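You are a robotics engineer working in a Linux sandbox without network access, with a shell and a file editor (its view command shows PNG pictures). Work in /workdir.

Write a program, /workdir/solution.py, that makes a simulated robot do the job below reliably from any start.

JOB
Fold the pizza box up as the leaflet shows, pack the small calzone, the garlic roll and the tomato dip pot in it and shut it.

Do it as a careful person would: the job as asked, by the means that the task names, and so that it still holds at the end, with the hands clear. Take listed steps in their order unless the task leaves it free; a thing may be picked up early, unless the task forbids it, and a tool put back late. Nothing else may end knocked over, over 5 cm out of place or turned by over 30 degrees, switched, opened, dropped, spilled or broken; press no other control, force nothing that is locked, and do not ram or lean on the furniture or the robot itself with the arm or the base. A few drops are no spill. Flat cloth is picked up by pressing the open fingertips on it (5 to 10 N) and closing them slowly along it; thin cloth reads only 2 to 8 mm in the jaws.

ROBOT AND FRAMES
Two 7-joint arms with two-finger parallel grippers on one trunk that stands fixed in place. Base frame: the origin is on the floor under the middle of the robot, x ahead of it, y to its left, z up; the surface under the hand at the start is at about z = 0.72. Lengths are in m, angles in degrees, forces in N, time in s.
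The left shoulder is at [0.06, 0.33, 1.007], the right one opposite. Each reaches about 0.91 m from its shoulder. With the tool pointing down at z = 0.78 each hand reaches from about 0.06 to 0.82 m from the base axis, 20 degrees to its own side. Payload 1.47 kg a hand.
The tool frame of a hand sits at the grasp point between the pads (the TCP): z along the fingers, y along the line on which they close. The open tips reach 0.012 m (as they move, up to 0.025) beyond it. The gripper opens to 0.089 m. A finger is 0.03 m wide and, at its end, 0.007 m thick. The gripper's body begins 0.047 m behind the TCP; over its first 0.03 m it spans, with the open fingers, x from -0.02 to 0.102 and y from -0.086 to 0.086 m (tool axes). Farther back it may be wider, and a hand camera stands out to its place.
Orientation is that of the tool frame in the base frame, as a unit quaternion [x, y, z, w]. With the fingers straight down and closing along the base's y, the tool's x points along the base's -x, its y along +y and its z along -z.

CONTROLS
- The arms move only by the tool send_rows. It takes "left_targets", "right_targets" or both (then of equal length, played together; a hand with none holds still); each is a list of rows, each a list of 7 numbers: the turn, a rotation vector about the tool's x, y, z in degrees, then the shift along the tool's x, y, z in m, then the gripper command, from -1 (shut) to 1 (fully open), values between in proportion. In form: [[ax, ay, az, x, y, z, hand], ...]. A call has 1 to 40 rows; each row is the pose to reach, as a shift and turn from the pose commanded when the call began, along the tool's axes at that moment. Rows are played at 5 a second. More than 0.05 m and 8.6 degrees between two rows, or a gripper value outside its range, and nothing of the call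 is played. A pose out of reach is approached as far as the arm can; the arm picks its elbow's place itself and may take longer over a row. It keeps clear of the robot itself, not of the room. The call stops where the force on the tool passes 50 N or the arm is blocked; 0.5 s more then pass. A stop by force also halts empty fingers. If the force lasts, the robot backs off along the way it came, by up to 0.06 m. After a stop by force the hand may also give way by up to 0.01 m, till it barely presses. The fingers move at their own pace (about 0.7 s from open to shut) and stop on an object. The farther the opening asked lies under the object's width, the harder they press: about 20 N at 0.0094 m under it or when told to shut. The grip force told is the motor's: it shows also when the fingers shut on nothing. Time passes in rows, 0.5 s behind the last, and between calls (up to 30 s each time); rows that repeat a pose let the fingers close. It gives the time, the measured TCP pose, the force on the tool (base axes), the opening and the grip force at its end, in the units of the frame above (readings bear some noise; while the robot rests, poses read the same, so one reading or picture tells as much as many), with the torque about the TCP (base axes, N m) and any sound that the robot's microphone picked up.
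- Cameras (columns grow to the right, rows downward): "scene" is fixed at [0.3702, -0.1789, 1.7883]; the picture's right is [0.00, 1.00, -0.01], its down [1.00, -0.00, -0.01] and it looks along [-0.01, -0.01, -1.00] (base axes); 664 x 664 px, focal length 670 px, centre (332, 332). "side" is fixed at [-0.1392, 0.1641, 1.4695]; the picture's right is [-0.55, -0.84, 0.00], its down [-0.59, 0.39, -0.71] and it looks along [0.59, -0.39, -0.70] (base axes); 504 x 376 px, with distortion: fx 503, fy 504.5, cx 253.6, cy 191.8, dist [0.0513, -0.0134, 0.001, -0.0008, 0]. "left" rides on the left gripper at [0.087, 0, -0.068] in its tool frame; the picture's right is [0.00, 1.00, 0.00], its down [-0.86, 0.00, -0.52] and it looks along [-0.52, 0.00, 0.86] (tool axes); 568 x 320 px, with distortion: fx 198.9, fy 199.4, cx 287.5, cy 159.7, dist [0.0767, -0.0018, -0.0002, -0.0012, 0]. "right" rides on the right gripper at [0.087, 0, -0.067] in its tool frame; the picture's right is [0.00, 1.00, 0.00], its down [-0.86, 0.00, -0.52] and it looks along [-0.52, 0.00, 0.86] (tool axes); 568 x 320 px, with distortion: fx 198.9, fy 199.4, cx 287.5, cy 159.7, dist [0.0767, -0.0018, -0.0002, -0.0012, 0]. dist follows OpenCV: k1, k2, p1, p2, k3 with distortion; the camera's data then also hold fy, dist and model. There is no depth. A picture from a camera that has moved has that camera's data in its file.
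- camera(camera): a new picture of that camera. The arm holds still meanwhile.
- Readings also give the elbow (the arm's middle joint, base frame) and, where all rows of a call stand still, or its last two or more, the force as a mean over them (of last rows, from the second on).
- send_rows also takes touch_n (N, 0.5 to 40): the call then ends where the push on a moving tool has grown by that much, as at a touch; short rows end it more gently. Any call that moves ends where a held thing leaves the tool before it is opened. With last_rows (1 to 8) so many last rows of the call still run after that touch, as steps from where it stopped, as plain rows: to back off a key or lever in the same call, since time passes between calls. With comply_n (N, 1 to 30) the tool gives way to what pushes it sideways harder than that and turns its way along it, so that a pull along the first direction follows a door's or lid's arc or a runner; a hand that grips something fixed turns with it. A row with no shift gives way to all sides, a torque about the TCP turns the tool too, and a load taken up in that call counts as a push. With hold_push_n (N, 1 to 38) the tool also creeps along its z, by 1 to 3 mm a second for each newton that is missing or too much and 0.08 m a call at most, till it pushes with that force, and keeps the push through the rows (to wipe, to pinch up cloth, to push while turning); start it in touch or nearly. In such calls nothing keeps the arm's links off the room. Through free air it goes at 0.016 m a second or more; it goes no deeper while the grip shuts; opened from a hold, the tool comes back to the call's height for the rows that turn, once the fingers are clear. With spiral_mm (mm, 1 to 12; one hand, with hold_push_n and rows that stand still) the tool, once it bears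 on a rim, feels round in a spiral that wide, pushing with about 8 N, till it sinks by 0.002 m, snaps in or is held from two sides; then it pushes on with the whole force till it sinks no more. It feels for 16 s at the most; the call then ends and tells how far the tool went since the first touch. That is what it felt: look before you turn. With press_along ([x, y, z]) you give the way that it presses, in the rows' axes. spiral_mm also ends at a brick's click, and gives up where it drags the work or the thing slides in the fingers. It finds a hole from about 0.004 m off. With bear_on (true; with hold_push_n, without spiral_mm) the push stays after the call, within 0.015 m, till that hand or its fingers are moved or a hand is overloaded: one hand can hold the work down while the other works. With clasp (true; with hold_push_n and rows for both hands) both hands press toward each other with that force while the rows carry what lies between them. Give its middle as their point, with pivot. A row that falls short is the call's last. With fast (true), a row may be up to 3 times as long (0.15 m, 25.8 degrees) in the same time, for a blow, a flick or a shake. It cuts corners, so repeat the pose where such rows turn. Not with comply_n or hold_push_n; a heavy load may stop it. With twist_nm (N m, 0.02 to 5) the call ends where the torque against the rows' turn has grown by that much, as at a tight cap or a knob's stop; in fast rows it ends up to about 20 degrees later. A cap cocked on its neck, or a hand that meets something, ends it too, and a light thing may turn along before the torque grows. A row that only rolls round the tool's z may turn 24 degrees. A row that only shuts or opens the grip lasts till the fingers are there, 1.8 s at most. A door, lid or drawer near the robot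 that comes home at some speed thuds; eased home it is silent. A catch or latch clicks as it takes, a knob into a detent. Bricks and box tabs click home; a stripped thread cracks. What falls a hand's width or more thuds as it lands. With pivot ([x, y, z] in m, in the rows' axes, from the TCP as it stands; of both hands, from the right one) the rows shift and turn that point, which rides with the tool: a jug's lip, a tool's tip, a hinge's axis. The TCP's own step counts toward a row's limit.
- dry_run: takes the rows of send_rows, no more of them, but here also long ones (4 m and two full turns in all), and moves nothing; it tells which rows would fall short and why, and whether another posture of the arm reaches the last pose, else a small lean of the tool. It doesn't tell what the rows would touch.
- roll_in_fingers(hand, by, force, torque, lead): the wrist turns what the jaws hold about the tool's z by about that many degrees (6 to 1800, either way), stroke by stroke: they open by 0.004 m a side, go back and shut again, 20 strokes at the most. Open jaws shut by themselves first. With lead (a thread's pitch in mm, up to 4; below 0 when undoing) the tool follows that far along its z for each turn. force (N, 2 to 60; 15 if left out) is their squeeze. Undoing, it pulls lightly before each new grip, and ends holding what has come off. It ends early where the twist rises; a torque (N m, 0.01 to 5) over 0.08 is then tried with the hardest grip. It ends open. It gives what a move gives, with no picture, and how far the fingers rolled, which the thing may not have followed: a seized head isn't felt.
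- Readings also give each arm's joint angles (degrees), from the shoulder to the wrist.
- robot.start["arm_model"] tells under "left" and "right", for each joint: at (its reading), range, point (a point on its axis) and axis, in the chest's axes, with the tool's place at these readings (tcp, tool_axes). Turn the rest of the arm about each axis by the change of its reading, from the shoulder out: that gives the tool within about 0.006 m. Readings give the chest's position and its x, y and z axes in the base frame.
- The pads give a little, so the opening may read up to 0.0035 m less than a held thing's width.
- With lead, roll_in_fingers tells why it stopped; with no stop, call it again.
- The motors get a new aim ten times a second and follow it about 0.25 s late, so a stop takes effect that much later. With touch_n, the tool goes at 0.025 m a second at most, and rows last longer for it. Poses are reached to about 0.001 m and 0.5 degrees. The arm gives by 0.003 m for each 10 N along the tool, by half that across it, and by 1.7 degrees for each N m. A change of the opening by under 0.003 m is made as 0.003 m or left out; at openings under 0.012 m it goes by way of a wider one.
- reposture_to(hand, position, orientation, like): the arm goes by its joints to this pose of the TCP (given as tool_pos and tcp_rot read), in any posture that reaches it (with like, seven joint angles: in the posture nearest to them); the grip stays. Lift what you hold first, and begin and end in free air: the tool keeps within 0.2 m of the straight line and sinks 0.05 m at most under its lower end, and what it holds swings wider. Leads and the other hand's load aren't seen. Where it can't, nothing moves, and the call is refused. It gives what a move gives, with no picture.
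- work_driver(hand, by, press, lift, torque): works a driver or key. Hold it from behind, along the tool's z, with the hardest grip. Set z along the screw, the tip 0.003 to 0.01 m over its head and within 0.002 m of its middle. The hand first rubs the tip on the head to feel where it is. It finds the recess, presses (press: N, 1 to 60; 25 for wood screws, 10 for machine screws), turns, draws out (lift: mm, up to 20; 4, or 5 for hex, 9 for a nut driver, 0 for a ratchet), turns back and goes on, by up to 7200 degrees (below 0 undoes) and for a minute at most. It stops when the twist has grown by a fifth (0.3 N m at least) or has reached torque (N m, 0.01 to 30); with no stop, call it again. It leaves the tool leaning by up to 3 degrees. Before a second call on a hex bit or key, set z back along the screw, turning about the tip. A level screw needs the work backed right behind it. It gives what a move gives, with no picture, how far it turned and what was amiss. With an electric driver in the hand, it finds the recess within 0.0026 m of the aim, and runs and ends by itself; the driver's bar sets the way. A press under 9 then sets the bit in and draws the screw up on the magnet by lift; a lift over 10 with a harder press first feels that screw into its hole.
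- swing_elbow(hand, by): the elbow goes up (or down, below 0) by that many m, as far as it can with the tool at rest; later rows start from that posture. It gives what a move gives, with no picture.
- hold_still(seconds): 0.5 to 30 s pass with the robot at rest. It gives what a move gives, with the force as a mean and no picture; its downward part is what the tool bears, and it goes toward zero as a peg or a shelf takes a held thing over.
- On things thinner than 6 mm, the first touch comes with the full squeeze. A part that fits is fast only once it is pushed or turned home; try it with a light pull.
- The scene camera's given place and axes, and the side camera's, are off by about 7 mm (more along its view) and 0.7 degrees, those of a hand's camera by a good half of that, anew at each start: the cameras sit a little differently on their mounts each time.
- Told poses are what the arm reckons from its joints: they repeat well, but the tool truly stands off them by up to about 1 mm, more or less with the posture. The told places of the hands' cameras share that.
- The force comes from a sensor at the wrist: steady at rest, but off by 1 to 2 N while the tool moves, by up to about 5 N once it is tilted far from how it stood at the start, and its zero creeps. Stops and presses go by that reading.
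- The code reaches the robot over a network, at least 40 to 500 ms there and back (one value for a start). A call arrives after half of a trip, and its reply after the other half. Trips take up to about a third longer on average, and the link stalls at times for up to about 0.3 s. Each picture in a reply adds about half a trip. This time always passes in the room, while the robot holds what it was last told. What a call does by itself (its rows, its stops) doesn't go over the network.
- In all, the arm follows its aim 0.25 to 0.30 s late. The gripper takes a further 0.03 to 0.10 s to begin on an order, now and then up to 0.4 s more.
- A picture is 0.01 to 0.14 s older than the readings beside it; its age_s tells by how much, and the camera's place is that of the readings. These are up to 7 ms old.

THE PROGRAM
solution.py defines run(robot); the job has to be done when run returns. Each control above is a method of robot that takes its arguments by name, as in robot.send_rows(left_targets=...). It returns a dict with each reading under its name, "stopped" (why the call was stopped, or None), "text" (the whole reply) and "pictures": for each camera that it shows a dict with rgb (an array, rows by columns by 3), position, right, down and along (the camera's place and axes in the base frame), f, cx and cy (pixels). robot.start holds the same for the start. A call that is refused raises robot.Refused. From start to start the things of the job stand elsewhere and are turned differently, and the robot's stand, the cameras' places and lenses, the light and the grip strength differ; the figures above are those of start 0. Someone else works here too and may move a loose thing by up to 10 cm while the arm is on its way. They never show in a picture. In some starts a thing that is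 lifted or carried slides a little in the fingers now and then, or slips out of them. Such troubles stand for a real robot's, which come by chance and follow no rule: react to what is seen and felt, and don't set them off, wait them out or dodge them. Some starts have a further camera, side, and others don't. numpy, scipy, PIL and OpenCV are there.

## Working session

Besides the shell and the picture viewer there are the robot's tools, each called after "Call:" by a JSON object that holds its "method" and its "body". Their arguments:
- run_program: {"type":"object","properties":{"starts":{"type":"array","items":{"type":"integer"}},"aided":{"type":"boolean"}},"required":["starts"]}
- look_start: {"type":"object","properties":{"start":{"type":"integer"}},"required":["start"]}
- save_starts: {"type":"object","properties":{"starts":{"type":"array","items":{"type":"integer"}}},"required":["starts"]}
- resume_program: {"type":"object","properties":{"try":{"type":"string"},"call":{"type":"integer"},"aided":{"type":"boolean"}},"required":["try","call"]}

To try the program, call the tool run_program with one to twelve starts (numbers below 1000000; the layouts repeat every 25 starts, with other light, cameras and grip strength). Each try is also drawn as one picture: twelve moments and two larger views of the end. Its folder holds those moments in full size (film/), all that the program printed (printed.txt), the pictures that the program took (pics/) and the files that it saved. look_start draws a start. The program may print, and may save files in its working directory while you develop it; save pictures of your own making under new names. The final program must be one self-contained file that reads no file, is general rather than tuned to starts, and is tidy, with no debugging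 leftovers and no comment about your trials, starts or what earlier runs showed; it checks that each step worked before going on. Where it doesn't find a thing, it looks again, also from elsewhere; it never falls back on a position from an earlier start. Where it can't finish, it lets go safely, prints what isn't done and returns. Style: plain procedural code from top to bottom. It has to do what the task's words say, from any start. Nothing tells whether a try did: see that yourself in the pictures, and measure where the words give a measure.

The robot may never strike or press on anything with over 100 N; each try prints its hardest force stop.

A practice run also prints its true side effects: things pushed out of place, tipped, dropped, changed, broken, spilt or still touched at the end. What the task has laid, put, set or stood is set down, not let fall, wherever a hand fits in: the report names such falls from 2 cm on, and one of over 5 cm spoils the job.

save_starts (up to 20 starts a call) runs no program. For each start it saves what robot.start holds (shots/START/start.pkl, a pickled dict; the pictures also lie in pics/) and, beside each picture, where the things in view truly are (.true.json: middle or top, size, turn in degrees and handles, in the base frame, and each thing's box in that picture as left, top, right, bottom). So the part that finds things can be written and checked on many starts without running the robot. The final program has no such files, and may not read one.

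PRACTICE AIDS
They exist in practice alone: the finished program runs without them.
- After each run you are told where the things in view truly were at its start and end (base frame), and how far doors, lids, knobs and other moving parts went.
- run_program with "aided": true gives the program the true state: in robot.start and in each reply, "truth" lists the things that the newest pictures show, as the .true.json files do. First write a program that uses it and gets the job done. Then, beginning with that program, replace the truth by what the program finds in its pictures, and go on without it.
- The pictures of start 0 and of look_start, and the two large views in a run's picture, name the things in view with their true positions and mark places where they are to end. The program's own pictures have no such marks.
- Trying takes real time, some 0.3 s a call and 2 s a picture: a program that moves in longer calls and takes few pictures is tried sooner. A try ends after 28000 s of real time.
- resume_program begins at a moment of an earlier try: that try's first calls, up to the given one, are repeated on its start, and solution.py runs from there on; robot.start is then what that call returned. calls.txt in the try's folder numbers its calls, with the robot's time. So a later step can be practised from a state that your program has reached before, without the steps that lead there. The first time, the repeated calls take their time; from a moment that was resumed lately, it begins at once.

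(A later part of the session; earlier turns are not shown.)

```bash
cd /workdir; cat src/p5_fold.py
```

```text
# ---------------------------------------------------------------- holding and shifting the box


def stand_by(hand):
    """Waits above its own end of the box, where its camera sees the whole of it."""
    if hand == "right" and S["folds"]["back"] > 15:
        travel(hand, tip_pose([0.04, -0.38, 0.26], hand_turn(0), 0.0), 0.28)
    else:
        travel(hand, tip_pose([0.04, SIDE[hand] * 0.22, 0.2], hand_turn(0), 0.0))
    elbow_up(hand)


def withdraw():
    """Opens fingers that pinch the card, takes both hands straight up off the box and back to where they wait."""
    for hand in SIDE:
        pos, rot, opening = S[hand]
        if opening < 0.02 and S["reply"][hand + "_width"] > 0.0015:
            move(hand, [(pos, rot, 0.04)] * 3 + [(pos + rot.apply([0, 0, -0.04]), rot, 0.04)], 0.02)
    for hand in sorted(SIDE, key=lambda hand: hand in S["release"]):
        let_go(hand)
        rise(hand, 0.14)
    for hand in SIDE:
        stand_by(hand)


def holder_pose(hand, spot, z):
    """Leaning back toward its own side, the hand rests on the lower corner of its shut fingertips."""
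    return tip_pose([*spot, z], hand_turn(-90 * SIDE[hand], 30, 90 * SIDE[hand]), 0.0, x=-HALF_FINGER)


def hold_down(hand, spot, push, brace=(0, 0)):
    """Pins the card to the table at a spot, braced against the other hand's push, and finds the box once more."""
    travel(hand, holder_pose(hand, spot, 0.07))
    for _ in range(3):
        before = to_base([*spot, 0])
        locate()
        if np.linalg.norm(to_base([*spot, 0]) - before) < 0.01:
            break
        travel(hand, holder_pose(hand, spot, 0.07), 0.1)
    move(hand, [holder_pose(hand, spot, CARD + 0.004)] * 2, 0.02)
    rest, S["release"][hand] = force(hand), S[hand]
    move(hand, [holder_pose(hand, spot, CARD - 0.001)], 0.002)
    press_to(hand, [*brace, -push], rest)
    locate()
    if np.linalg.norm(tip_place(hand)[:2] - spot) > 0.035 or force(hand)[2] - rest[2] < 0.7 * push:
        raise Trouble("the box is not held down")


def let_go(hand):
    if hand in S["release"]:
        move(hand, [S["release"].pop(hand)], 0.004)
        rise(hand, 0.12)


def slide_blank(change):
    """Presses both hands' shut fingertips on the card and shifts and turns it by about `change`."""
    spots = {"left": (0, 0.13 if S["folds"]["front"] < 10 else 0.05),
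             "right": (np.clip(0.41 - to_base([0, -0.22, 0])[0], 0, 0.07), -0.22)}
    def over(hand, z):
        return tip_pose([*spots[hand], z], hand_turn(0), 0.0)
    for hand in SIDE:
        travel(hand, over(hand, 0.07))
    locate()
    move_hands({hand: [over(hand, 0.07)] + [over(hand, CARD + 0.004)] * 2 for hand in SIDE}, 0.02)
    rest = {hand: force(hand) for hand in SIDE}
    move_hands({hand: [over(hand, CARD - 0.001)] for hand in SIDE}, 0.002)
    goal, stroke = S["box"] + change, change * [1.15, 1.15, 1.4]  # the fingertips slip on the card
    ways = {hand: np.linalg.norm(carried(hand, S["box"] + stroke)[0] - S[hand][0]) for hand in SIDE}
    push = {hand: max(13 * ways[hand] / max(ways.values()), 4) for hand in SIDE}  # a resting hand only pins the card
    for hand in SIDE:
        press_to(hand, -UP * push[hand], rest[hand])
    count = int(max(np.linalg.norm(stroke[:2]) / 0.012, abs(stroke[2]) / 3)) + 1
    for _ in range(count):
        ease = {hand: UP * np.clip((force(hand) - rest[hand])[2] - push[hand], -6, 10) * 0.00015 for hand in SIDE}
        move_hands({hand: [carried(hand, S["box"] + stroke / count, ease[hand])] for hand in SIDE}, 0.004)
        S["box"] = S["box"] + stroke / count
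    move_hands({hand: [shifted(hand, UP * z) for z in (0.004, 0.008, 0.07)] for hand in SIDE}, 0.02)
    S["box"] = goal


def pinch_front_wall(x, z):
    """Takes the rolled front wall between the left fingers, their tips at height z."""
    travel("left", tip_pose([x, 0.103, 0.08], hand_turn(0), 0.03), 0.12)
    locate()
    move("left", [tip_pose([x, 0.103, height], hand_turn(0), 0.03) for height in (0.08, z)], 0.02)
    move("left", [shifted("left", np.zeros(3), 0.0)] * 5)


def drag_tray(change, x=0.0):
    """Draws the box along by its locked front wall."""
    pinch_front_wall(x, 0.033)
    move("left", [carried("left", S["box"] + change)], 0.012)
    S["box"] = S["box"] + change
    move("left", [shifted("left", np.zeros(3), 0.03)] * 3)


def bring_box(x, y):
    """Brings the box to a place, square to the robot."""
    for slack in [1] * 6 + [1.3, 1.6, 2, 2]:
        change = np.array([x, y, 0]) - S["box"]
        if np.all(np.abs(change) < np.multiply([0.008, 0.012, 2.5], slack)):
            return
        if S["locked"]:
            drag_tray(change)
        else:
            slide_blank(change / max(1, np.linalg.norm(change[:2]) / 0.08, abs(change[2]) / 18))
        for hand in SIDE:
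            stand_by(hand)
        locate()
    raise Trouble("the box could not be shifted to a free place")


def make_room(least_x, ahead, span):
    """Shifts the box, if need be, so that the hands work clear of the robot's body and of what stands beyond it."""
    x, y, yaw = S["box"]
    low = max(least_x, S["edge"] + 0.11)
    high = max(min(free_ahead(y + span[0], y + span[1]) - ahead, max(S["home"], 0.425) + 0.02), low + 0.02)
    if not low <= x <= high or abs(y - S["lane"]) > 0.02 or abs(yaw) > 5:
        bring_box(np.clip(S["home"], low + 0.008, high - 0.008), S["lane"])


def choose_place():
    """The place for the flat blank: between the wall and the serving board, on the table and within reach."""
    ahead = free_ahead(S["wall"], S["wall"] + 0.68)
    S["home"] = min(max(S["edge"] + 0.14, 0.44), max(ahead - 0.255, 0.403))
    S["board"] = free_left(S["home"] - 0.16, S["home"] + 0.16)
    S["lane"] = np.clip(S["board"] - 0.265, S["wall"] + 0.42, S["wall"] + 0.52)


# ---------------------------------------------------------------- folding panels that lie flat

# name: (length from the crease, angle pushed to, least rest angle, holding spot, holding force, brace,
#        least x of the box, room needed beyond the box's middle, the stretch of Y that needs it)
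FLAPS = {
    "near wall": (0.048, 158, 88, (0.035, 0.01), 22, (-4, 0), 0.395, 0.16, (-0.2, 0.2)),
    "far wall": (0.048, 158, 88, (-0.035, 0.01), 22, (4, 0), 0.32, 0.245, (-0.1, 0.1)),
    "front": (0.1004, 95, 35, (0, -0.07), 22, (0, 3), 0.32, 0.15, (-0.4, 0.2)),
    "far wing": (0.038, 158, 90, (-0.035, -0.24), 27, (5, 0), 0.32, 0.217, (-0.36, -0.17)),
    "near wing": (0.038, 158, 90, (0.035, -0.24), 27, (-5, 0), 0.43, 0.14, (-0.36, -0.17)),
    "flap": (0.039, 97, 48, (0, -0.215), 27, (0, -4), 0.36, 0.13, (-0.45, 0.1))}


def flap_pose(name, reach, z, lead=0.0, lift=0.0):
    """The narrow faces of the half-open fingers stand `reach` outside a crease, the second finger's tip at height z.
    The first finger is `lead` nearer to the crease and `lift` higher."""
    _, crease, out, _ = PANELS[name]
    half = 0.0285
    rot = turn(UP, -np.degrees(lead / (2 * half))) * turn(flat(out), -np.degrees(lift / (2 * half))) * hand_turn(out)
    point = np.array([*crease, z]) + flat(out) * reach + flat(out + 90) * half
    return tip_pose(point, rot, 0.05, x=-HALF_FINGER, y=-half)


def feel_card(hand, name):
    """Touches the flat panel with one fingertip; returns how far off the table's told height is."""
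    def at(z):
        return flap_pose(name, FLAPS[name][0] - 0.025, z, 0.003, -0.001)
    move(hand, [at(0.06)])
    move(hand, [at(CARD + 0.005)] * 2, 0.02)
    rest = force(hand)
    for z in np.arange(CARD + 0.0015, CARD - 0.005, -0.0005):
        move(hand, [at(z)] * 2, 0.002)
        if (force(hand) - rest)[2] > 1.5:
            table = measured(hand)[0][2] - at(CARD + 0.001)[0][2]
            move(hand, [at(0.008)])
            return table
    raise Trouble(f"the {name} was not felt")


def catch_edge(hand, name):
    """Lifts a flat panel's edge by friction with one finger and slips the other's tip under it.
    Returns how far inside the edge the hand then aims."""
    length, out, table = FLAPS[name][0], flat(PANELS[name][2]), feel_card(hand, name)
    move(hand, [flap_pose(name, length + 0.011, 0.008, 0.003, -0.001)] * 2, 0.02)
    rest = force(hand)
    move(hand, [flap_pose(name, length + 0.011, table + 0.001, 0.003, -0.001)] * 2, 0.003)
    reach, push, down = length + 0.007, 0.0, 0.0
    for _ in range(20):
        reach -= np.clip((9.5 - push) * 0.0004, 0.0008, 0.003) * (push < 8)
        table += np.clip((down - 1) * 0.0003, 0, 0.001)
        move(hand, [flap_pose(name, reach, table + 0.001, 0.003, -0.001)] * 2)
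        push, down = (force(hand) - rest) @ out, (force(hand) - rest)[2]
        if (push >= 8 and down < 2) or reach < length - 0.016:
            break
    if push < 7:
        raise Trouble(f"the edge of the {name} was not felt")
    move(hand, [flap_pose(name, reach - inward, table + 0.0005, lead, lift) for inward, lead, lift in (
        (0, 0.003, 0.002), (0, 0.003, 0.004), (0.0005, 0.003, 0.0055),
        (0.002, 0.001, 0.0055), (0.004, -0.001, 0.0055), (0.004, -0.004, 0.0055))])
    return length - reach + 0.005


def arc_pose(name, angle, preload):
    """The fingers behind a panel that stands at `angle`: under its edge at first, on its back past upright."""
    length, (c, s, _) = FLAPS[name][0], flat(angle)
    slant = np.interp(angle, [25, 50], [1, 0])
    if angle <= 90:
        reach = length * c - np.interp(angle, [25, 60], [preload, 0.002])
        z = max(length * s - np.interp(angle, [20, 50, 90], [0.005, 0.005, 0.011]), 0.0015)
    else:
        r = length - np.interp(angle, [90, 140], [0.011, 0.008])
        reach, z = r * c - 0.002 * s, r * s + 0.002 * c
    return flap_pose(name, reach, z, -0.004 * slant, 0.003 * slant)


def sweep_flap(hand, name, angle):
    """Pushes a panel round its crease to `angle`, well past where it is to stay, and lets the crease set."""
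    length, first = FLAPS[name][0], min(S["folds"][name], 50)
    if first < 6:
        first, preload = np.degrees(0.01 / length), catch_edge(hand, name)
    else:
        preload = 0.005
        pos, rot, opening = arc_pose(name, first, preload)
        outside = pos + box_turn().apply(flat(PANELS[name][2]) * 0.02)
        move(hand, [(outside + UP * 0.06, rot, opening), (outside, rot, opening)], 0.02)
    for part in np.array_split(np.arange(first, 58, np.degrees(0.0034 / length)), 2):
        move(hand, [arc_pose(name, a, preload) for a in part] or [S[hand]], 0.006)
        if force(hand) @ flat(PANELS[name][2]) > 24:
            move(hand, [shifted(hand, flat(PANELS[name][2]) * 0.02)], 0.005)
            raise Trouble(f"the {name} jams against the fingers")
    move(hand, [arc_pose(name, a, preload) for a in [*range(60, min(angle, 130), 5), *np.arange(130, angle), angle]])
    dwell(4)
    for _ in range(3 if angle > 120 else 0):
        high = measured(hand)[0][2] - arc_pose(name, angle, preload)[0][2] - 0.0035
        if high < 0.001 or np.linalg.norm(force(hand)) > 25:
            break
        move(hand, [shifted(hand, -UP * min(high, 0.003))])
        dwell(4)
    dwell(2)
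    move(hand, [arc_pose(name, a, preload) for a in range(angle - 10, 39, -10)])


def fold_flap(name):
    """One hand holds the box down and the other folds a panel up."""
    length, angle, least, spot, push, brace, *room = FLAPS[name]
    hand = "left" if name == "front" else "right"
    for attempt in range(4):
        try:
            make_room(*room)
            travel(hand, flap_pose(name, length, 0.17))
            hold_down(OTHER[hand], spot, push, brace)
            sweep_flap(hand, name, angle + min(attempt, 2))
            travel(hand, flap_pose(name, length, 0.17))
            S["folds"][name] = 0.6 * angle
            locate(name, *[ear for ear in EARS if PANELS[ear][0] == name])
            let_go(OTHER[hand])
            stand_by(OTHER[hand])
            stand_by(hand)
        except Trouble as trouble:
            recover(trouble, name)
        if S["folds"][name] >= least - attempt:
            return
    raise Trouble(f"the {name} does not stay up")


def recover(trouble, *changed):
    print("Starting the step again:", trouble)
    withdraw()
    locate(*changed)


# ---------------------------------------------------------------- the ears and the front wall

# name: (side in X, end in Y, least x of the box, room needed beyond its middle, the stretch of Y that needs it)
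EARS = {"far back ear": (1, -1, 0.32, 0.225, (-0.25, -0.03)), "far front ear": (1, 1, 0.32, 0.225, (0.03, 0.2)),
        "near front ear": (-1, 1, 0.34, 0.15, (-0.4, 0.2)), "near back ear": (-1, -1, 0.415, 0.145, (-0.4, 0.2))}


def ear_pose(name, angle, z=0.009):
    """The shut fingers behind an ear that has come `angle` round its upright crease, leading with one corner."""
    side, end = EARS[name][:2]
    lean = 16 if end > 0 else 22 if side > 0 else np.interp(angle, [-20, 20, 70], [-10, 0, 20])
    rot = hand_turn(0, lean, 90 * end)
    corners = rot.apply([[x, y, 0] for x in (-HALF_FINGER, HALF_FINGER) for y in (-0.007, 0.007)])
    c, s, _ = flat(angle)
    along, out = np.array([-side * s, end * c, 0]), np.array([side * c, end * s, 0])
    weight = np.exp(-(corners @ out) / 0.003)
    lead = weight @ corners / weight.sum()
    place = along * (0.039 - lead @ along) + out * (0.0015 - (corners @ out).min())
    return tip_pose(place + [side * 0.103, end * 0.1032, z], rot, 0.0)


def fold_ear(name):
    _, end, *room = EARS[name]
    hand = "left" if end > 0 else "right"
    for attempt in range(4):
        try:
            make_room(*room)
            hold_down(OTHER[hand], (0, -0.07 if end > 0 else 0.065), 20)
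            angle = 150 + 3 * attempt
            travel(hand, ear_pose(name, -90, 0.08))
            move(hand, [ear_pose(name, a) for a in [*range(-90, 31, 15), *np.linspace(40, angle, 12)]], 0.02)
            dwell(6)
            move(hand, [ear_pose(name, a) for a in range(angle - 10, 59, -20)] + [ear_pose(name, 60, 0.09)], 0.02)
            stand_by(hand)
            S["folds"][name] = 0.6 * angle
            locate(name)
            let_go(OTHER[hand])
            stand_by(OTHER[hand])
        except Trouble as trouble:
            recover(trouble, name)
        if S["folds"][name] >= 80:
            return
    raise Trouble(f"the {name} does not stay in")


def roll_pose(angle):
    """The shut fingertips bear on the inner wall, which stands `angle` past upright on the raised front wall."""
    top = flat(min(angle * 0.6, 90))
    hinge = np.array([0.1066 - 0.0066 * top[1], 0.0496 + 0.0066 * top[0]])
    c, s, _ = flat(angle)
    twist = np.interp(angle, [105, 150], [0, 90])
    depth = flat(twist) @ [0.007, HALF_FINGER, 0]
    reach, depth = (0.036, -depth) if angle <= 90 else (np.interp(angle, [90, 120, 155], [0.026, 0.036, 0.047]), depth)
    y, z = hinge + reach * np.array([-s, c]) + 0.0015 * np.array([c, s])
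    y += np.interp(angle, [30, 60, 120, 160], [0, 0.007, 0.007, 0])
    return tip_pose([0, y - depth, max(z, CARD + 0.0015)], hand_turn(twist), 0.0)


def roll_inner_wall(most_force):
    """Rolls the inner wall over the ears and pushes its foot on until the tabs are over their slots."""
    bent = S["folds"]["top"] + S["folds"]["inner"]
    if bent < 30:
        way = [(0.19, 0.06), (0.15, 0.075), (0.125, 0.085)]
    else:  # a wall that has been rolled before is met lower down and followed over its top
        way = [(0.17, 0.035), (0.118, 0.04), (0.113, 0.0485), (0.1, 0.049), (0.088, 0.047)]
    angles = [a for a in [10, *range(15, 106, 6), *np.arange(112.5, 166, 7.5)] if bent < 30 or a > min(bent, 130)]
    move("left", [tip_pose([0, 0.22, z], hand_turn(0), 0.0) for z in (0.2, 0.06)], 0.03)
    rest = force("left")
    move("left", [tip_pose([0, y, z], hand_turn(0), 0.0) for y, z in way], 0.008)
    move("left", [roll_pose(a) for a in angles], 0.004)
    for _ in range(18):
        move("left", [shifted("left", [0, 0.003, 0])] * 2)
        if (rest - force("left"))[1] > most_force or tip_place("left")[1] > 0.092:
            break
    dwell(2)
    move_hands({"left": [shifted("left", [0, -0.004 * i, 0]) for i in range(1, 13)],
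                "right": [shifted("right", UP * 0.0005 * i) for i in range(1, 5)]})
    rise("left", 0.1)


def seat_tabs():
    """Pinches the wall's foot, which brings the tabs over their slots, and presses them home from above."""
    def on_top(z):
        return tip_pose([0, 0.1025, z], hand_turn(-90), 0.0)
    pinch_front_wall(0, 0.007)
    move("left", [shifted("left", np.zeros(3), 0.03)] * 3)
    travel("left", on_top(0.08), 0.1)
    locate()
    move("left", [on_top(0.058)] * 2, 0.01)
    rest = force("left")
    for z in np.arange(0.052, 0.03, -0.002):
        move("left", [on_top(z)] * 3)
        if (force("left") - rest)[2] > 22:
            break
    move("left", [on_top(0.07)], 0.004)


def front_wall_is_rolled():
    travel("left", tip_pose([0, 0.06, 0.17], hand_turn(-90), 0.0))
    S["folds"].update(LOCKED)
    locate("front", "top", "inner")
    return S["folds"]["front"] > 83 and S["folds"]["front"] + S["folds"]["top"] + S["folds"]["inner"] > 258


def lock_front_wall():
    """The step has worked when the inner wall is seen to stand and both tabs have been heard to click."""
    rolled, clicks = False, S["clicks"]
    for attempt in range(5):
        try:
            if not rolled:
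                make_room(*FLAPS["front"][6:])
                hold_down("right", (0, -0.07), 36, (0, -5))
                roll_inner_wall(29 + attempt)
                let_go("right")
                stand_by("right")
            rolled = front_wall_is_rolled()
            if rolled:
                S["folds"].update(LOCKED)
                seat_tabs()
                rolled = front_wall_is_rolled()
            stand_by("left")
        except Trouble as trouble:
            recover(trouble, "front", "top", "inner")
        if rolled and S["clicks"] >= clicks + 2:
            S["folds"].update(LOCKED)
            S["locked"] = True
            return
    raise Trouble("the front wall's tabs did not lock")


# ---------------------------------------------------------------- the lid


def lid_place(angle, along, outside=0.0):
    """A point of the lid (box frame) when the lid has come `angle` round from lying open."""
    wall, lid = flat(angle - max(min(angle * 0.35, 16), angle - 90)), flat(angle)
    hinge = np.array([0, -0.1065 - 0.048 * wall[0], 0.0015 + 0.048 * wall[1]])
    return hinge + along * np.array([0, -lid[0], lid[1]]) + outside * np.array([0, -lid[1], -lid[0]])


def flap_grip(angle, opening):
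    return tip_pose(lid_place(angle, 0.2005, -0.016), hand_turn(0, angle + 12, 90), 0.003)[:2] + (opening,)


def lid_push(y, z, lean):
    """The leading corners of the half-open fingertips, which lean back from the lid."""
    return tip_pose([0, y, z], hand_turn(-90, lean, -90), 0.05, x=-HALF_FINGER)


def lift_lid():
    """Lifts the lid by its flap, which starts the back wall's crease, and lets it down again."""
    pos, rot, opening = flap_grip(0, 0.07)
    move("right", [(pos + UP * 0.05, rot, opening)])
    move("right", [flap_grip(0, 0.07)], 0.02)
    move("right", [flap_grip(0, opening) for opening in [*np.arange(0.064, 0, -0.006), 0.0, 0.0, 0.0]])
    if S["reply"]["right_width"] < 0.0015:
        raise Trouble("the lid's flap is not in the fingers")
    move("right", [flap_grip(a, 0.0) for a in range(5, 56, 5)], 0.02)
    dwell(4)
    move("right", [flap_grip(a, 0.0) for a in range(50, 14, -5)] + [flap_grip(15, 0.07)] * 3, 0.02)
    move("right", [(S["right"][0] + S["right"][1].apply([0, 0, -0.05]), *S["right"][1:])], 0.02)


def push_back_wall_up():
    """Pushes the lid up from its far edge, then lower down until the back wall stands."""
    def arc(angle, back=0.0, up=0.0):
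        c, s, _ = flat(angle) * 0.253
        return lid_push(-0.1065 - c - back, max(s - np.interp(angle, [15, 40], [0.025, 0.04]), 0.008) + up, 0)
    travel("right", arc(6, 0.03, 0.08))
    move("right", [arc(6, 0.03)], 0.02)
    move("right", [arc(a) for a in range(12, 62, 4)] + [lid_push(*place) for place in (
        (-0.2135, 0.18, 0), (-0.18, 0.185, 20), (-0.162, 0.15, 36), (-0.14, 0.066, 40), (-0.105, 0.067, 40))], 0.01)
    dwell(5)
    move("right", [lid_push(*place) for place in ((-0.15, 0.06, 40), (-0.2, 0.07, 30), (-0.32, 0.1, 0))], 0.01)


def raise_lid():
    for _ in range(3):
        try:
            make_room(*FLAPS["flap"][6:])
            travel("right", tip_pose([0, -0.38, 0.2], hand_turn(0), 0.07))
            hold_down("left", (0, 0.045), 22)
            if S["folds"]["back"] + S["folds"]["lid"] < 6:
                lift_lid()
            S["folds"].update(back=38, lid=0)
            push_back_wall_up()
            withdraw()
            locate("back")
        except Trouble as trouble:
            recover(trouble, "back")
        if S["folds"]["back"] > 22:
            return
    raise Trouble("the back wall does not stay up")
```

Call:
{"method": "run_program", "body": {"starts": [6018,6120,6221,6322,6423,6524], "aided": false}}

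```text
start 6018: the program ran to its end; ended at 1250 s after 736 calls; force stops 0; side effects: none; picture: runs/073_start6018/film.png
truly, at the start (base frame, m): pizza box middle [0.411, -0.223, 0.721], turned -175.0 degrees; small calzone middle [0.424, 0.222, 0.748], turned 51.0 degrees; pizza box inside top [0.411, -0.225, 0.723], turned -175.0 degrees; garlic roll middle [0.517, 0.146, 0.748], turned -129.0 degrees; tomato dip pot middle [0.581, 0.094, 0.748], turned 51.0 degrees; pizza box front wall middle [0.4, -0.093, 0.721], turned to -0.0 degrees (shut 90.0, open 0.0); pizza box left side middle [0.536, -0.213, 0.721], turned to 0.0 degrees (shut 90.0, open 0.0); pizza box right side middle [0.286, -0.233, 0.721], turned to 0.0 degrees (shut 90.0, open 0.0); serving board middle [0.49, 0.168, 0.726], turned 51.0 degrees; pizza box wall top middle [0.398, -0.065, 0.721], turned to -0.0 degrees (shut 90.0, open 0.0); pizza box back wall middle [0.421, -0.353, 0.721], turned to 0.0 degrees (shut 90.0, open 0.0); pizza box left front ear middle [0.525, -0.081, 0.721], turned to -0.0 degrees (shut 90.0, open 0.0); pizza box inner wall middle [0.396, -0.038, 0.721], turned to 0.0 degrees (shut 90.0, open 0.0); pizza box right front ear middle [0.275, -0.101, 0.721], turned to -0.0 degrees (shut 90.0, open 0.0); pizza box left back ear middle [0.546, -0.343, 0.721], turned to 0.0 degrees (shut 90.0, open 0.0); pizza box right back ear middle [0.296, -0.363, 0.721], turned to 0.0 degrees (shut 90.0, open 0.0)
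truly, at the end (base frame, m): pizza box middle [0.438, -0.077, 0.721], turned -180.0 degrees; small calzone middle [0.435, -0.119, 0.739], turned 90.0 degrees; pizza box inside top [0.438, -0.079, 0.723], turned -180.0 degrees; garlic roll middle [0.4, -0.037, 0.739], turned -73.0 degrees; tomato dip pot middle [0.476, -0.038, 0.739], turned -4.0 degrees; pizza box wall top middle [0.438, 0.026, 0.77], turned to 87.9 degrees (shut 90.0, open 0.0); serving board middle [0.49, 0.168, 0.726], turned 51.0 degrees; pizza box front wall middle [0.438, 0.03, 0.746], turned to 89.4 degrees (shut 90.0, open 0.0); pizza box left front ear middle [0.51, 0.026, 0.746], turned to 89.6 degrees (shut 90.0, open 0.0); pizza box lid flap middle [0.438, 0.018, 0.75], turned to 87.0 degrees (shut 90.0, open 0.0); pizza box inner wall middle [0.438, 0.023, 0.746], turned to 91.3 degrees (shut 90.0, open 0.0); pizza box right front ear middle [0.366, 0.026, 0.746], turned to 89.6 degrees (shut 90.0, open 0.0); pizza box lid middle [0.438, -0.084, 0.77], turned to 92.6 degrees (shut 90.0, open 0.0); pizza box left lid wing middle [0.534, -0.081, 0.751], turned to 94.1 degrees (shut 90.0, open 0.0); pizza box left side middle [0.54, -0.077, 0.746], turned to 89.9 degrees (shut 90.0, open 0.0); pizza box right lid wing middle [0.344, -0.081, 0.751], turned to 98.1 degrees (shut 90.0, open 0.0)
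truly, parts that move: pizza box front wall turns from 90 (shut) to 0 (open) degrees: -0 at the start, -0 to 90.6 on the way, 89.4 at the end; pizza box left side turns from 90 (shut) to 0 (open) degrees: 0 at the start, 0 to 158.2 on the way, 89.9 at the end; pizza box right side turns from 90 (shut) to 0 (open) degrees: 0 at the start, 0 to 159 on the way, 90 at the end; pizza box wall top turns from 90 (shut) to 0 (open) degrees: -0 at the start, -0 to 98 on the way, 87.9 at the end; pizza box back wall turns from 90 (shut) to 0 (open) degrees: 0 at the start, -0.1 to 90.5 on the way, 87.4 at the end; pizza box left front ear turns from 90 (shut) to 0 (open) degrees: -0 at the start, -70 to 148.1 on the way, 89.6 at the end; pizza box inner wall turns from 90 (shut) to 0 (open) degrees: 0 at the start, 0 to 109.3 on the way, 91.3 at the end; pizza box right front ear turns from 90 (shut) to 0 (open) degrees: -0 at the start, -72.9 to 151.1 on the way, 89.6 at the end
The box is folded, packed and shut.

start 6120: the program ran to its end; ended at 1416 s after 809 calls; force stops 0; side effects: none; picture: runs/073_start6120/film.png
truly, at the start (base frame, m): pizza box middle [0.485, 0.022, 0.721], turned 165.0 degrees; small calzone middle [0.404, 0.327, 0.748], turned 80.0 degrees; pizza box inside top [0.484, 0.02, 0.723], turned 165.0 degrees; garlic roll middle [0.523, 0.306, 0.748], turned -100.0 degrees; tomato dip pot middle [0.603, 0.292, 0.748], turned 80.0 degrees; pizza box back wall middle [0.45, -0.104, 0.721], turned to -0.0 degrees (shut 90.0, open 0.0); pizza box right back ear middle [0.329, -0.07, 0.721], turned to 0.0 degrees (shut 90.0, open 0.0); folded red t-shirt middle [0.43, 0.542, 0.751], turned -89.0 degrees; pizza box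 left back ear middle [0.571, -0.137, 0.721], turned to 0.0 degrees (shut 90.0, open 0.0); pizza box right side middle [0.364, 0.055, 0.721], turned to 0.0 degrees (shut 90.0, open 0.0); pizza box left side middle [0.606, -0.012, 0.721], turned to 0.0 degrees (shut 90.0, open 0.0); pizza box lid middle [0.416, -0.225, 0.721], turned to 0.0 degrees (shut 90.0, open 0.0); folded red t-shirt middle [0.438, 0.547, 0.73], turned -91.0 degrees; serving board middle [0.488, 0.312, 0.726], turned 80.0 degrees; pizza box right lid wing middle [0.304, -0.197, 0.721], turned to 0.0 degrees (shut 90.0, open 0.0); pizza box left lid wing middle [0.527, -0.259, 0.721], turned to 0.0 degrees (shut 90.0, open 0.0)
truly, at the end (base frame, m): pizza box middle [0.435, 0.06, 0.721], turned -180.0 degrees; small calzone middle [0.432, 0.016, 0.739], turned 92.0 degrees; pizza box inside top [0.435, 0.058, 0.723], turned -180.0 degrees; garlic roll middle [0.399, 0.101, 0.739], turned -54.0 degrees; tomato dip pot middle [0.475, 0.099, 0.739], turned 36.0 degrees; pizza box wall top middle [0.435, 0.164, 0.77], turned to 86.9 degrees (shut 90.0, open 0.0); serving board middle [0.488, 0.312, 0.726], turned 80.0 degrees; pizza box left front ear middle [0.508, 0.164, 0.746], turned to 89.6 degrees (shut 90.0, open 0.0); pizza box front wall middle [0.435, 0.167, 0.746], turned to 89.4 degrees (shut 90.0, open 0.0); pizza box inner wall middle [0.435, 0.16, 0.746], turned to 92.2 degrees (shut 90.0, open 0.0); pizza box lid flap middle [0.435, 0.155, 0.746], turned to 86.1 degrees (shut 90.0, open 0.0); pizza box right front ear middle [0.363, 0.164, 0.746], turned to 89.6 degrees (shut 90.0, open 0.0); pizza box lid middle [0.435, 0.053, 0.768], turned to 93.6 degrees (shut 90.0, open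 0.0); pizza box left lid wing middle [0.53, 0.056, 0.749], turned to 96.3 degrees (shut 90.0, open 0.0); pizza box left side middle [0.537, 0.06, 0.746], turned to 89.9 degrees (shut 90.0, open 0.0); pizza box right lid wing middle [0.341, 0.056, 0.749], turned to 98.8 degrees (shut 90.0, open 0.0)
truly, parts that move: pizza box back wall turns from 90 (shut) to 0 (open) degrees: -0 at the start, -0.1 to 90.5 on the way, 87.5 at the end; pizza box right back ear turns from 90 (shut) to 0 (open) degrees: 0 at the start, -73.1 to 150.4 on the way, 89.4 at the end; pizza box left back ear turns from 90 (shut) to 0 (open) degrees: 0 at the start, -69.3 to 153.2 on the way, 89.4 at the end; pizza box right side turns from 90 (shut) to 0 (open) degrees: 0 at the start, 0 to 159.1 on the way, 89.9 at the end; pizza box left side turns from 90 (shut) to 0 (open) degrees: 0 at the start, 0 to 157.9 on the way, 89.9 at the end; pizza box lid turns from 90 (shut) to 0 (open) degrees: 0 at the start, -1.5 to 93.6 on the way, 93.6 at the end; pizza box right lid wing turns from 90 (shut) to 0 (open) degrees: 0 at the start, 0 to 166 on the way, 98.8 at the end; pizza box left lid wing turns from 90 (shut) to 0 (open) degrees: 0 at the start, 0 to 162.1 on the way, 96.3 at the end
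The box is folded, packed and shut.

start 6221: the program ran to its end; ended at 993 s after 567 calls; force stops 0; side effects: none; picture: runs/073_start6221/film.png
truly, at the start (base frame, m): pizza box middle [0.375, -0.103, 0.721], turned -176.0 degrees; small calzone middle [0.558, 0.151, 0.748], turned -98.0 degrees; pizza box inside top [0.375, -0.105, 0.723], turned -176.0 degrees; garlic roll middle [0.439, 0.169, 0.748], turned 82.0 degrees; tomato dip pot middle [0.358, 0.181, 0.748], turned -98.0 degrees; pizza box left side middle [0.501, -0.095, 0.721], turned to 0.0 degrees (shut 90.0, open 0.0); pizza box left back ear middle [0.509, -0.225, 0.721], turned to 0.0 degrees (shut 90.0, open 0.0); pizza box back wall middle [0.384, -0.234, 0.721], turned to -0.0 degrees (shut 90.0, open 0.0); serving board middle [0.474, 0.164, 0.726], turned -98.0 degrees; folded red t-shirt middle [0.38, 0.392, 0.751], turned -89.0 degrees; pizza box front wall middle [0.367, 0.027, 0.721], turned to -0.0 degrees (shut 90.0, open 0.0); pizza box left front ear middle [0.492, 0.037, 0.721], turned to -0.0 degrees (shut 90.0, open 0.0); pizza box right side middle [0.25, -0.112, 0.721], turned to 0.0 degrees (shut 90.0, open 0.0); pizza box inner wall middle [0.363, 0.081, 0.721], turned to 0.0 degrees (shut 90.0, open 0.0); pizza box wall top middle [0.365, 0.055, 0.721], turned to 0.0 degrees (shut 90.0, open 0.0); pizza box right back ear middle [0.259, -0.242, 0.721], turned to 0.0 degrees (shut 90.0, open 0.0)
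truly, at the end (base frame, m): pizza box middle [0.434, -0.086, 0.722], turned 180.0 degrees; small calzone middle [0.558, 0.151, 0.748], turned -98.0 degrees; pizza box inside top [0.434, -0.087, 0.723], turned 180.0 degrees; garlic roll middle [0.439, 0.169, 0.748], turned 82.0 degrees; tomato dip pot middle [0.358, 0.181, 0.748], turned -98.0 degrees; pizza box right lid wing middle [0.339, -0.345, 0.74], turned to 98.2 degrees (shut 90.0, open 0.0); pizza box wall top middle [0.434, 0.018, 0.77], turned to 88.5 degrees (shut 90.0, open 0.0); serving board middle [0.474, 0.164, 0.726], turned -98.0 degrees; pizza box lid middle [0.434, -0.342, 0.721], turned to 0.0 degrees (shut 90.0, open 0.0); pizza box right back ear middle [0.359, -0.19, 0.745], turned to 87.2 degrees (shut 90.0, open 0.0); pizza box front wall middle [0.434, 0.021, 0.746], turned to 89.4 degrees (shut 90.0, open 0.0); pizza box left front ear middle [0.506, 0.018, 0.746], turned to 89.6 degrees (shut 90.0, open 0.0); pizza box inner wall middle [0.434, 0.014, 0.746], turned to 90.6 degrees (shut 90.0, open 0.0); pizza box back wall middle [0.434, -0.216, 0.722], turned to -0.0 degrees (shut 90.0, open 0.0); pizza box left lid wing middle [0.529, -0.345, 0.74], turned to 95.7 degrees (shut 90.0, open 0.0); pizza box right front ear middle [0.362, 0.018, 0.746], turned to 89.6 degrees (shut 90.0, open 0.0)
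truly, parts that move: pizza box left side turns from 90 (shut) to 0 (open) degrees: 0 at the start, 0 to 157.7 on the way, 89.9 at the end; pizza box left back ear turns from 90 (shut) to 0 (open) degrees: 0 at the start, -68.4 to 150.4 on the way, 87.6 at the end; pizza box back wall turns from 90 (shut) to 0 (open) degrees: -0 at the start, -0.1 to 0.5 on the way, -0 at the end; pizza box front wall turns from 90 (shut) to 0 (open) degrees: -0 at the start, -0 to 90.6 on the way, 89.4 at the end; pizza box left front ear turns from 90 (shut) to 0 (open) degrees: -0 at the start, -68.5 to 149.9 on the way, 89.6 at the end; pizza box right side turns from 90 (shut) to 0 (open) degrees: 0 at the start, 0 to 159.1 on the way, 90 at the end; pizza box inner wall turns from 90 (shut) to 0 (open) degrees: 0 at the start, 0 to 108.2 on the way, 90.6 at the end; pizza box wall top turns from 90 (shut) to 0 (open) degrees: 0 at the start, 0 to 98.1 on the way, 88.5 at the end
Starting the step again: a move was cut short: out of reach
Stopped: a move was cut short: out of reach. Not done: fold the lid's wings and flap up; raise the back wall and the lid; pack the food; shut the lid
The hands are not clear: a move was cut short: out of reach

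start 6322: the program ran to its end; ended at 1318 s after 739 calls; force stops 0; side effects: none; picture: runs/073_start6322/film.png
truly, at the start (base frame, m): pizza box middle [0.514, -0.112, 0.721], turned -166.0 degrees; small calzone middle [0.627, 0.255, 0.748], turned -72.0 degrees; pizza box inside top [0.515, -0.114, 0.723], turned -166.0 degrees; garlic roll middle [0.513, 0.218, 0.748], turned 108.0 degrees; tomato dip pot middle [0.435, 0.193, 0.748], turned -72.0 degrees; serving board middle [0.546, 0.229, 0.726], turned -72.0 degrees; pizza box right side middle [0.392, -0.143, 0.721], turned to 0.0 degrees (shut 90.0, open 0.0); pizza box inner wall middle [0.47, 0.067, 0.721], turned to 0.0 degrees (shut 90.0, open 0.0); pizza box right back ear middle [0.424, -0.269, 0.721], turned to 0.0 degrees (shut 90.0, open 0.0); pizza box right front ear middle [0.361, -0.014, 0.721], turned to -0.0 degrees (shut 90.0, open 0.0); pizza box back wall middle [0.546, -0.239, 0.721], turned to -0.0 degrees (shut 90.0, open 0.0); pizza box front wall middle [0.483, 0.015, 0.721], turned to -0.0 degrees (shut 90.0, open 0.0); pizza box wall top middle [0.476, 0.041, 0.721], turned to 0.0 degrees (shut 90.0, open 0.0); pizza box left front ear middle [0.604, 0.047, 0.721], turned to -0.0 degrees (shut 90.0, open 0.0); pizza box left side middle [0.636, -0.082, 0.721], turned to 0.0 degrees (shut 90.0, open 0.0); pizza box left back ear middle [0.668, -0.208, 0.721], turned to 0.0 degrees (shut 90.0, open 0.0)
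truly, at the end (base frame, m): pizza box middle [0.437, 0.014, 0.721], turned -179.0 degrees; small calzone middle [0.436, -0.03, 0.739], turned -90.0 degrees; pizza box inside top [0.437, 0.012, 0.723], turned -179.0 degrees; garlic roll middle [0.475, 0.053, 0.739], turned 64.0 degrees; tomato dip pot middle [0.396, 0.052, 0.739], turned 34.0 degrees; pizza box wall top middle [0.436, 0.117, 0.77], turned to 88.0 degrees (shut 90.0, open 0.0); serving board middle [0.546, 0.229, 0.726], turned -72.0 degrees; pizza box front wall middle [0.436, 0.12, 0.746], turned to 89.4 degrees (shut 90.0, open 0.0); pizza box left front ear middle [0.508, 0.118, 0.746], turned to 89.6 degrees (shut 90.0, open 0.0); pizza box inner wall middle [0.436, 0.113, 0.746], turned to 91.1 degrees (shut 90.0, open 0.0); pizza box lid flap middle [0.436, 0.109, 0.748], turned to 86.6 degrees (shut 90.0, open 0.0); pizza box right front ear middle [0.364, 0.116, 0.746], turned to 89.6 degrees (shut 90.0, open 0.0); pizza box lid middle [0.437, 0.007, 0.769], turned to 93.0 degrees (shut 90.0, open 0.0); pizza box left lid wing middle [0.533, 0.011, 0.75], turned to 95.7 degrees (shut 90.0, open 0.0); pizza box left side middle [0.539, 0.015, 0.746], turned to 89.9 degrees (shut 90.0, open 0.0); pizza box right lid wing middle [0.343, 0.008, 0.75], turned to 96.3 degrees (shut 90.0, open 0.0)
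truly, parts that move: pizza box right side turns from 90 (shut) to 0 (open) degrees: 0 at the start, 0 to 158.4 on the way, 89.9 at the end; pizza box inner wall turns from 90 (shut) to 0 (open) degrees: 0 at the start, 0 to 108.9 on the way, 91.1 at the end; pizza box right back ear turns from 90 (shut) to 0 (open) degrees: 0 at the start, -70.8 to 151.3 on the way, 89.4 at the end; pizza box right front ear turns from 90 (shut) to 0 (open) degrees: -0 at the start, -70.9 to 152 on the way, 89.6 at the end; pizza box back wall turns from 90 (shut) to 0 (open) degrees: -0 at the start, -0.1 to 90.5 on the way, 87.4 at the end; pizza box front wall turns from 90 (shut) to 0 (open) degrees: -0 at the start, -0 to 90.6 on the way, 89.4 at the end; pizza box wall top turns from 90 (shut) to 0 (open) degrees: 0 at the start, 0 to 98.2 on the way, 88 at the end; pizza box left front ear turns from 90 (shut) to 0 (open) degrees: -0 at the start, -70.7 to 149.7 on the way, 89.6 at the end
The box is folded, packed and shut.

start 6423: the program ran to its end; ended at 1476 s after 802 calls; force stops 0; side effects: none; picture: runs/073_start6423/film.png
truly, at the start (base frame, m): pizza box middle [0.416, -0.182, 0.721], turned 168.0 degrees; small calzone middle [0.48, 0.174, 0.748], turned 72.0 degrees; pizza box inside top [0.416, -0.184, 0.723], turned 168.0 degrees; garlic roll middle [0.594, 0.137, 0.748], turned -108.0 degrees; tomato dip pot middle [0.672, 0.112, 0.748], turned 72.0 degrees; serving board middle [0.56, 0.148, 0.726], turned 72.0 degrees; pizza box left side middle [0.539, -0.208, 0.721], turned to 0.0 degrees (shut 90.0, open 0.0); pizza box front wall middle [0.443, -0.054, 0.721], turned to -0.0 degrees (shut 90.0, open 0.0); pizza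 box right side middle [0.293, -0.156, 0.721], turned to 0.0 degrees (shut 90.0, open 0.0); pizza box back wall middle [0.389, -0.31, 0.721], turned to 0.0 degrees (shut 90.0, open 0.0); pizza box wall top middle [0.448, -0.027, 0.721], turned to -0.0 degrees (shut 90.0, open 0.0); pizza box left front ear middle [0.566, -0.078, 0.721], turned to -0.0 degrees (shut 90.0, open 0.0); pizza box left back ear middle [0.512, -0.335, 0.721], turned to 0.0 degrees (shut 90.0, open 0.0); pizza box inner wall middle [0.454, -0.001, 0.721], turned to 0.0 degrees (shut 90.0, open 0.0); pizza box right front ear middle [0.32, -0.027, 0.721], turned to -0.0 degrees (shut 90.0, open 0.0); pizza box right back ear middle [0.267, -0.284, 0.721], turned to 0.0 degrees (shut 90.0, open 0.0)
truly, at the end (base frame, m): pizza box middle [0.438, -0.037, 0.721], turned -180.0 degrees; small calzone middle [0.44, -0.081, 0.739], turned 89.0 degrees; pizza box inside top [0.438, -0.039, 0.723], turned -180.0 degrees; garlic roll middle [0.4, 0.0, 0.739], turned -63.0 degrees; tomato dip pot middle [0.48, -0.001, 0.739], turned 27.0 degrees; pizza box wall top middle [0.438, 0.066, 0.77], turned to 87.8 degrees (shut 90.0, open 0.0); pizza box left front ear middle [0.51, 0.066, 0.746], turned to 89.6 degrees (shut 90.0, open 0.0); pizza box front wall middle [0.438, 0.07, 0.746], turned to 89.4 degrees (shut 90.0, open 0.0); pizza box lid flap middle [0.438, 0.058, 0.749], turned to 86.8 degrees (shut 90.0, open 0.0); pizza box inner wall middle [0.438, 0.062, 0.746], turned to 91.4 degrees (shut 90.0, open 0.0); serving board middle [0.56, 0.148, 0.726], turned 72.0 degrees; pizza box right front ear middle [0.366, 0.066, 0.745], turned to 89.6 degrees (shut 90.0, open 0.0); pizza box lid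 middle [0.438, -0.044, 0.769], turned to 92.8 degrees (shut 90.0, open 0.0); pizza box left lid wing middle [0.534, -0.041, 0.75], turned to 95.2 degrees (shut 90.0, open 0.0); pizza box left side middle [0.54, -0.037, 0.746], turned to 89.9 degrees (shut 90.0, open 0.0); pizza box right lid wing middle [0.344, -0.041, 0.75], turned to 98.2 degrees (shut 90.0, open 0.0)
truly, parts that move: pizza box left side turns from 90 (shut) to 0 (open) degrees: 0 at the start, 0 to 158.3 on the way, 89.9 at the end; pizza box front wall turns from 90 (shut) to 0 (open) degrees: -0 at the start, -0 to 90.6 on the way, 89.4 at the end; pizza box right side turns from 90 (shut) to 0 (open) degrees: 0 at the start, 0 to 159.4 on the way, 90.4 at the end; pizza box back wall turns from 90 (shut) to 0 (open) degrees: 0 at the start, -0.1 to 90.5 on the way, 87.4 at the end; pizza box wall top turns from 90 (shut) to 0 (open) degrees: -0 at the start, -0 to 98.2 on the way, 87.8 at the end; pizza box left front ear turns from 90 (shut) to 0 (open) degrees: -0 at the start, -70.3 to 151.9 on the way, 89.6 at the end; pizza box left back ear turns from 90 (shut) to 0 (open) degrees: 0 at the start, -70.3 to 150.6 on the way, 89.4 at the end; pizza box inner wall turns from 90 (shut) to 0 (open) degrees: 0 at the start, 0 to 109.1 on the way, 91.4 at the end
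The box is folded, packed and shut.

start 6524: the program ran to its end; ended at 822 s after 484 calls; force stops 0; side effects: none; picture: runs/073_start6524/film.png
truly, at the start (base frame, m): pizza box middle [0.466, -0.155, 0.721], turned 160.0 degrees; small calzone middle [0.626, 0.096, 0.748], turned -105.0 degrees; pizza box inside top [0.465, -0.156, 0.723], turned 160.0 degrees; garlic roll middle [0.511, 0.128, 0.748], turned 75.0 degrees; tomato dip pot middle [0.432, 0.15, 0.748], turned -105.0 degrees; pizza box back wall middle [0.422, -0.278, 0.721], turned to -0.0 degrees (shut 90.0, open 0.0); pizza box left back ear middle [0.54, -0.32, 0.721], turned to 0.0 degrees (shut 90.0, open 0.0); pizza box right back ear middle [0.304, -0.235, 0.721], turned to 0.0 degrees (shut 90.0, open 0.0); pizza box lid middle [0.38, -0.396, 0.721], turned to -0.0 degrees (shut 90.0, open 0.0); pizza box left side middle [0.584, -0.197, 0.721], turned to 0.0 degrees (shut 90.0, open 0.0); serving board middle [0.545, 0.119, 0.726], turned -105.0 degrees; pizza box right side middle [0.348, -0.113, 0.721], turned to 0.0 degrees (shut 90.0, open 0.0); pizza box left lid wing middle [0.488, -0.438, 0.721], turned to 0.0 degrees (shut 90.0, open 0.0); pizza box right lid wing middle [0.27, -0.36, 0.721], turned to 0.0 degrees (shut 90.0, open 0.0); pizza box right front ear middle [0.392, 0.012, 0.721], turned to -0.0 degrees (shut 90.0, open 0.0); folded red t-shirt middle [0.479, 0.392, 0.751], turned -89.0 degrees
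truly, at the end (base frame, m): pizza box middle [0.437, -0.084, 0.722], turned 180.0 degrees; small calzone middle [0.626, 0.096, 0.748], turned -105.0 degrees; pizza box inside top [0.437, -0.086, 0.723], turned 180.0 degrees; garlic roll middle [0.511, 0.128, 0.748], turned 75.0 degrees; tomato dip pot middle [0.432, 0.15, 0.748], turned -105.0 degrees; pizza box right lid wing middle [0.342, -0.343, 0.74], turned to 98.1 degrees (shut 90.0, open 0.0); pizza box right back ear middle [0.362, -0.188, 0.745], turned to 88.5 degrees (shut 90.0, open 0.0); pizza box wall top middle [0.437, 0.02, 0.77], turned to 87.9 degrees (shut 90.0, open 0.0); pizza box lid middle [0.436, -0.34, 0.721], turned to 0.0 degrees (shut 90.0, open 0.0); serving board middle [0.545, 0.119, 0.726], turned -105.0 degrees; pizza box front wall middle [0.437, 0.023, 0.746], turned to 89.4 degrees (shut 90.0, open 0.0); pizza box left front ear middle [0.509, 0.019, 0.746], turned to 89.6 degrees (shut 90.0, open 0.0); pizza box inner wall middle [0.437, 0.016, 0.746], turned to 91.2 degrees (shut 90.0, open 0.0); pizza box back wall middle [0.437, -0.215, 0.722], turned to -0.0 degrees (shut 90.0, open 0.0); pizza box lid flap middle [0.436, -0.461, 0.722], turned to 0.1 degrees (shut 90.0, open 0.0); pizza box right front ear middle [0.365, 0.02, 0.745], turned to 89.6 degrees (shut 90.0, open 0.0)
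truly, parts that move: pizza box back wall turns from 90 (shut) to 0 (open) degrees: -0 at the start, -0.1 to 0.5 on the way, -0 at the end; pizza box left back ear turns from 90 (shut) to 0 (open) degrees: 0 at the start, -69.6 to 150.6 on the way, 88.1 at the end; pizza box right back ear turns from 90 (shut) to 0 (open) degrees: 0 at the start, -70.9 to 151.1 on the way, 88.5 at the end; pizza box lid turns from 90 (shut) to 0 (open) degrees: -0 at the start, -0.6 to 0.1 on the way, 0 at the end; pizza box left side turns from 90 (shut) to 0 (open) degrees: 0 at the start, 0 to 158 on the way, 90 at the end; pizza box right side turns from 90 (shut) to 0 (open) degrees: 0 at the start, 0 to 158.4 on the way, 90 at the end; pizza box left lid wing turns from 90 (shut) to 0 (open) degrees: 0 at the start, 0 to 163 on the way, 97.3 at the end; pizza box right lid wing turns from 90 (shut) to 0 (open) degrees: 0 at the start, 0 to 164.2 on the way, 98.1 at the end
Starting the step again: a move was cut short: out of reach
Stopped: a move was cut short: out of reach. Not done: fold the lid's wings and flap up; raise the back wall and the lid; pack the food; shut the lid
The hands are not clear: a move was cut short: out of reach
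```

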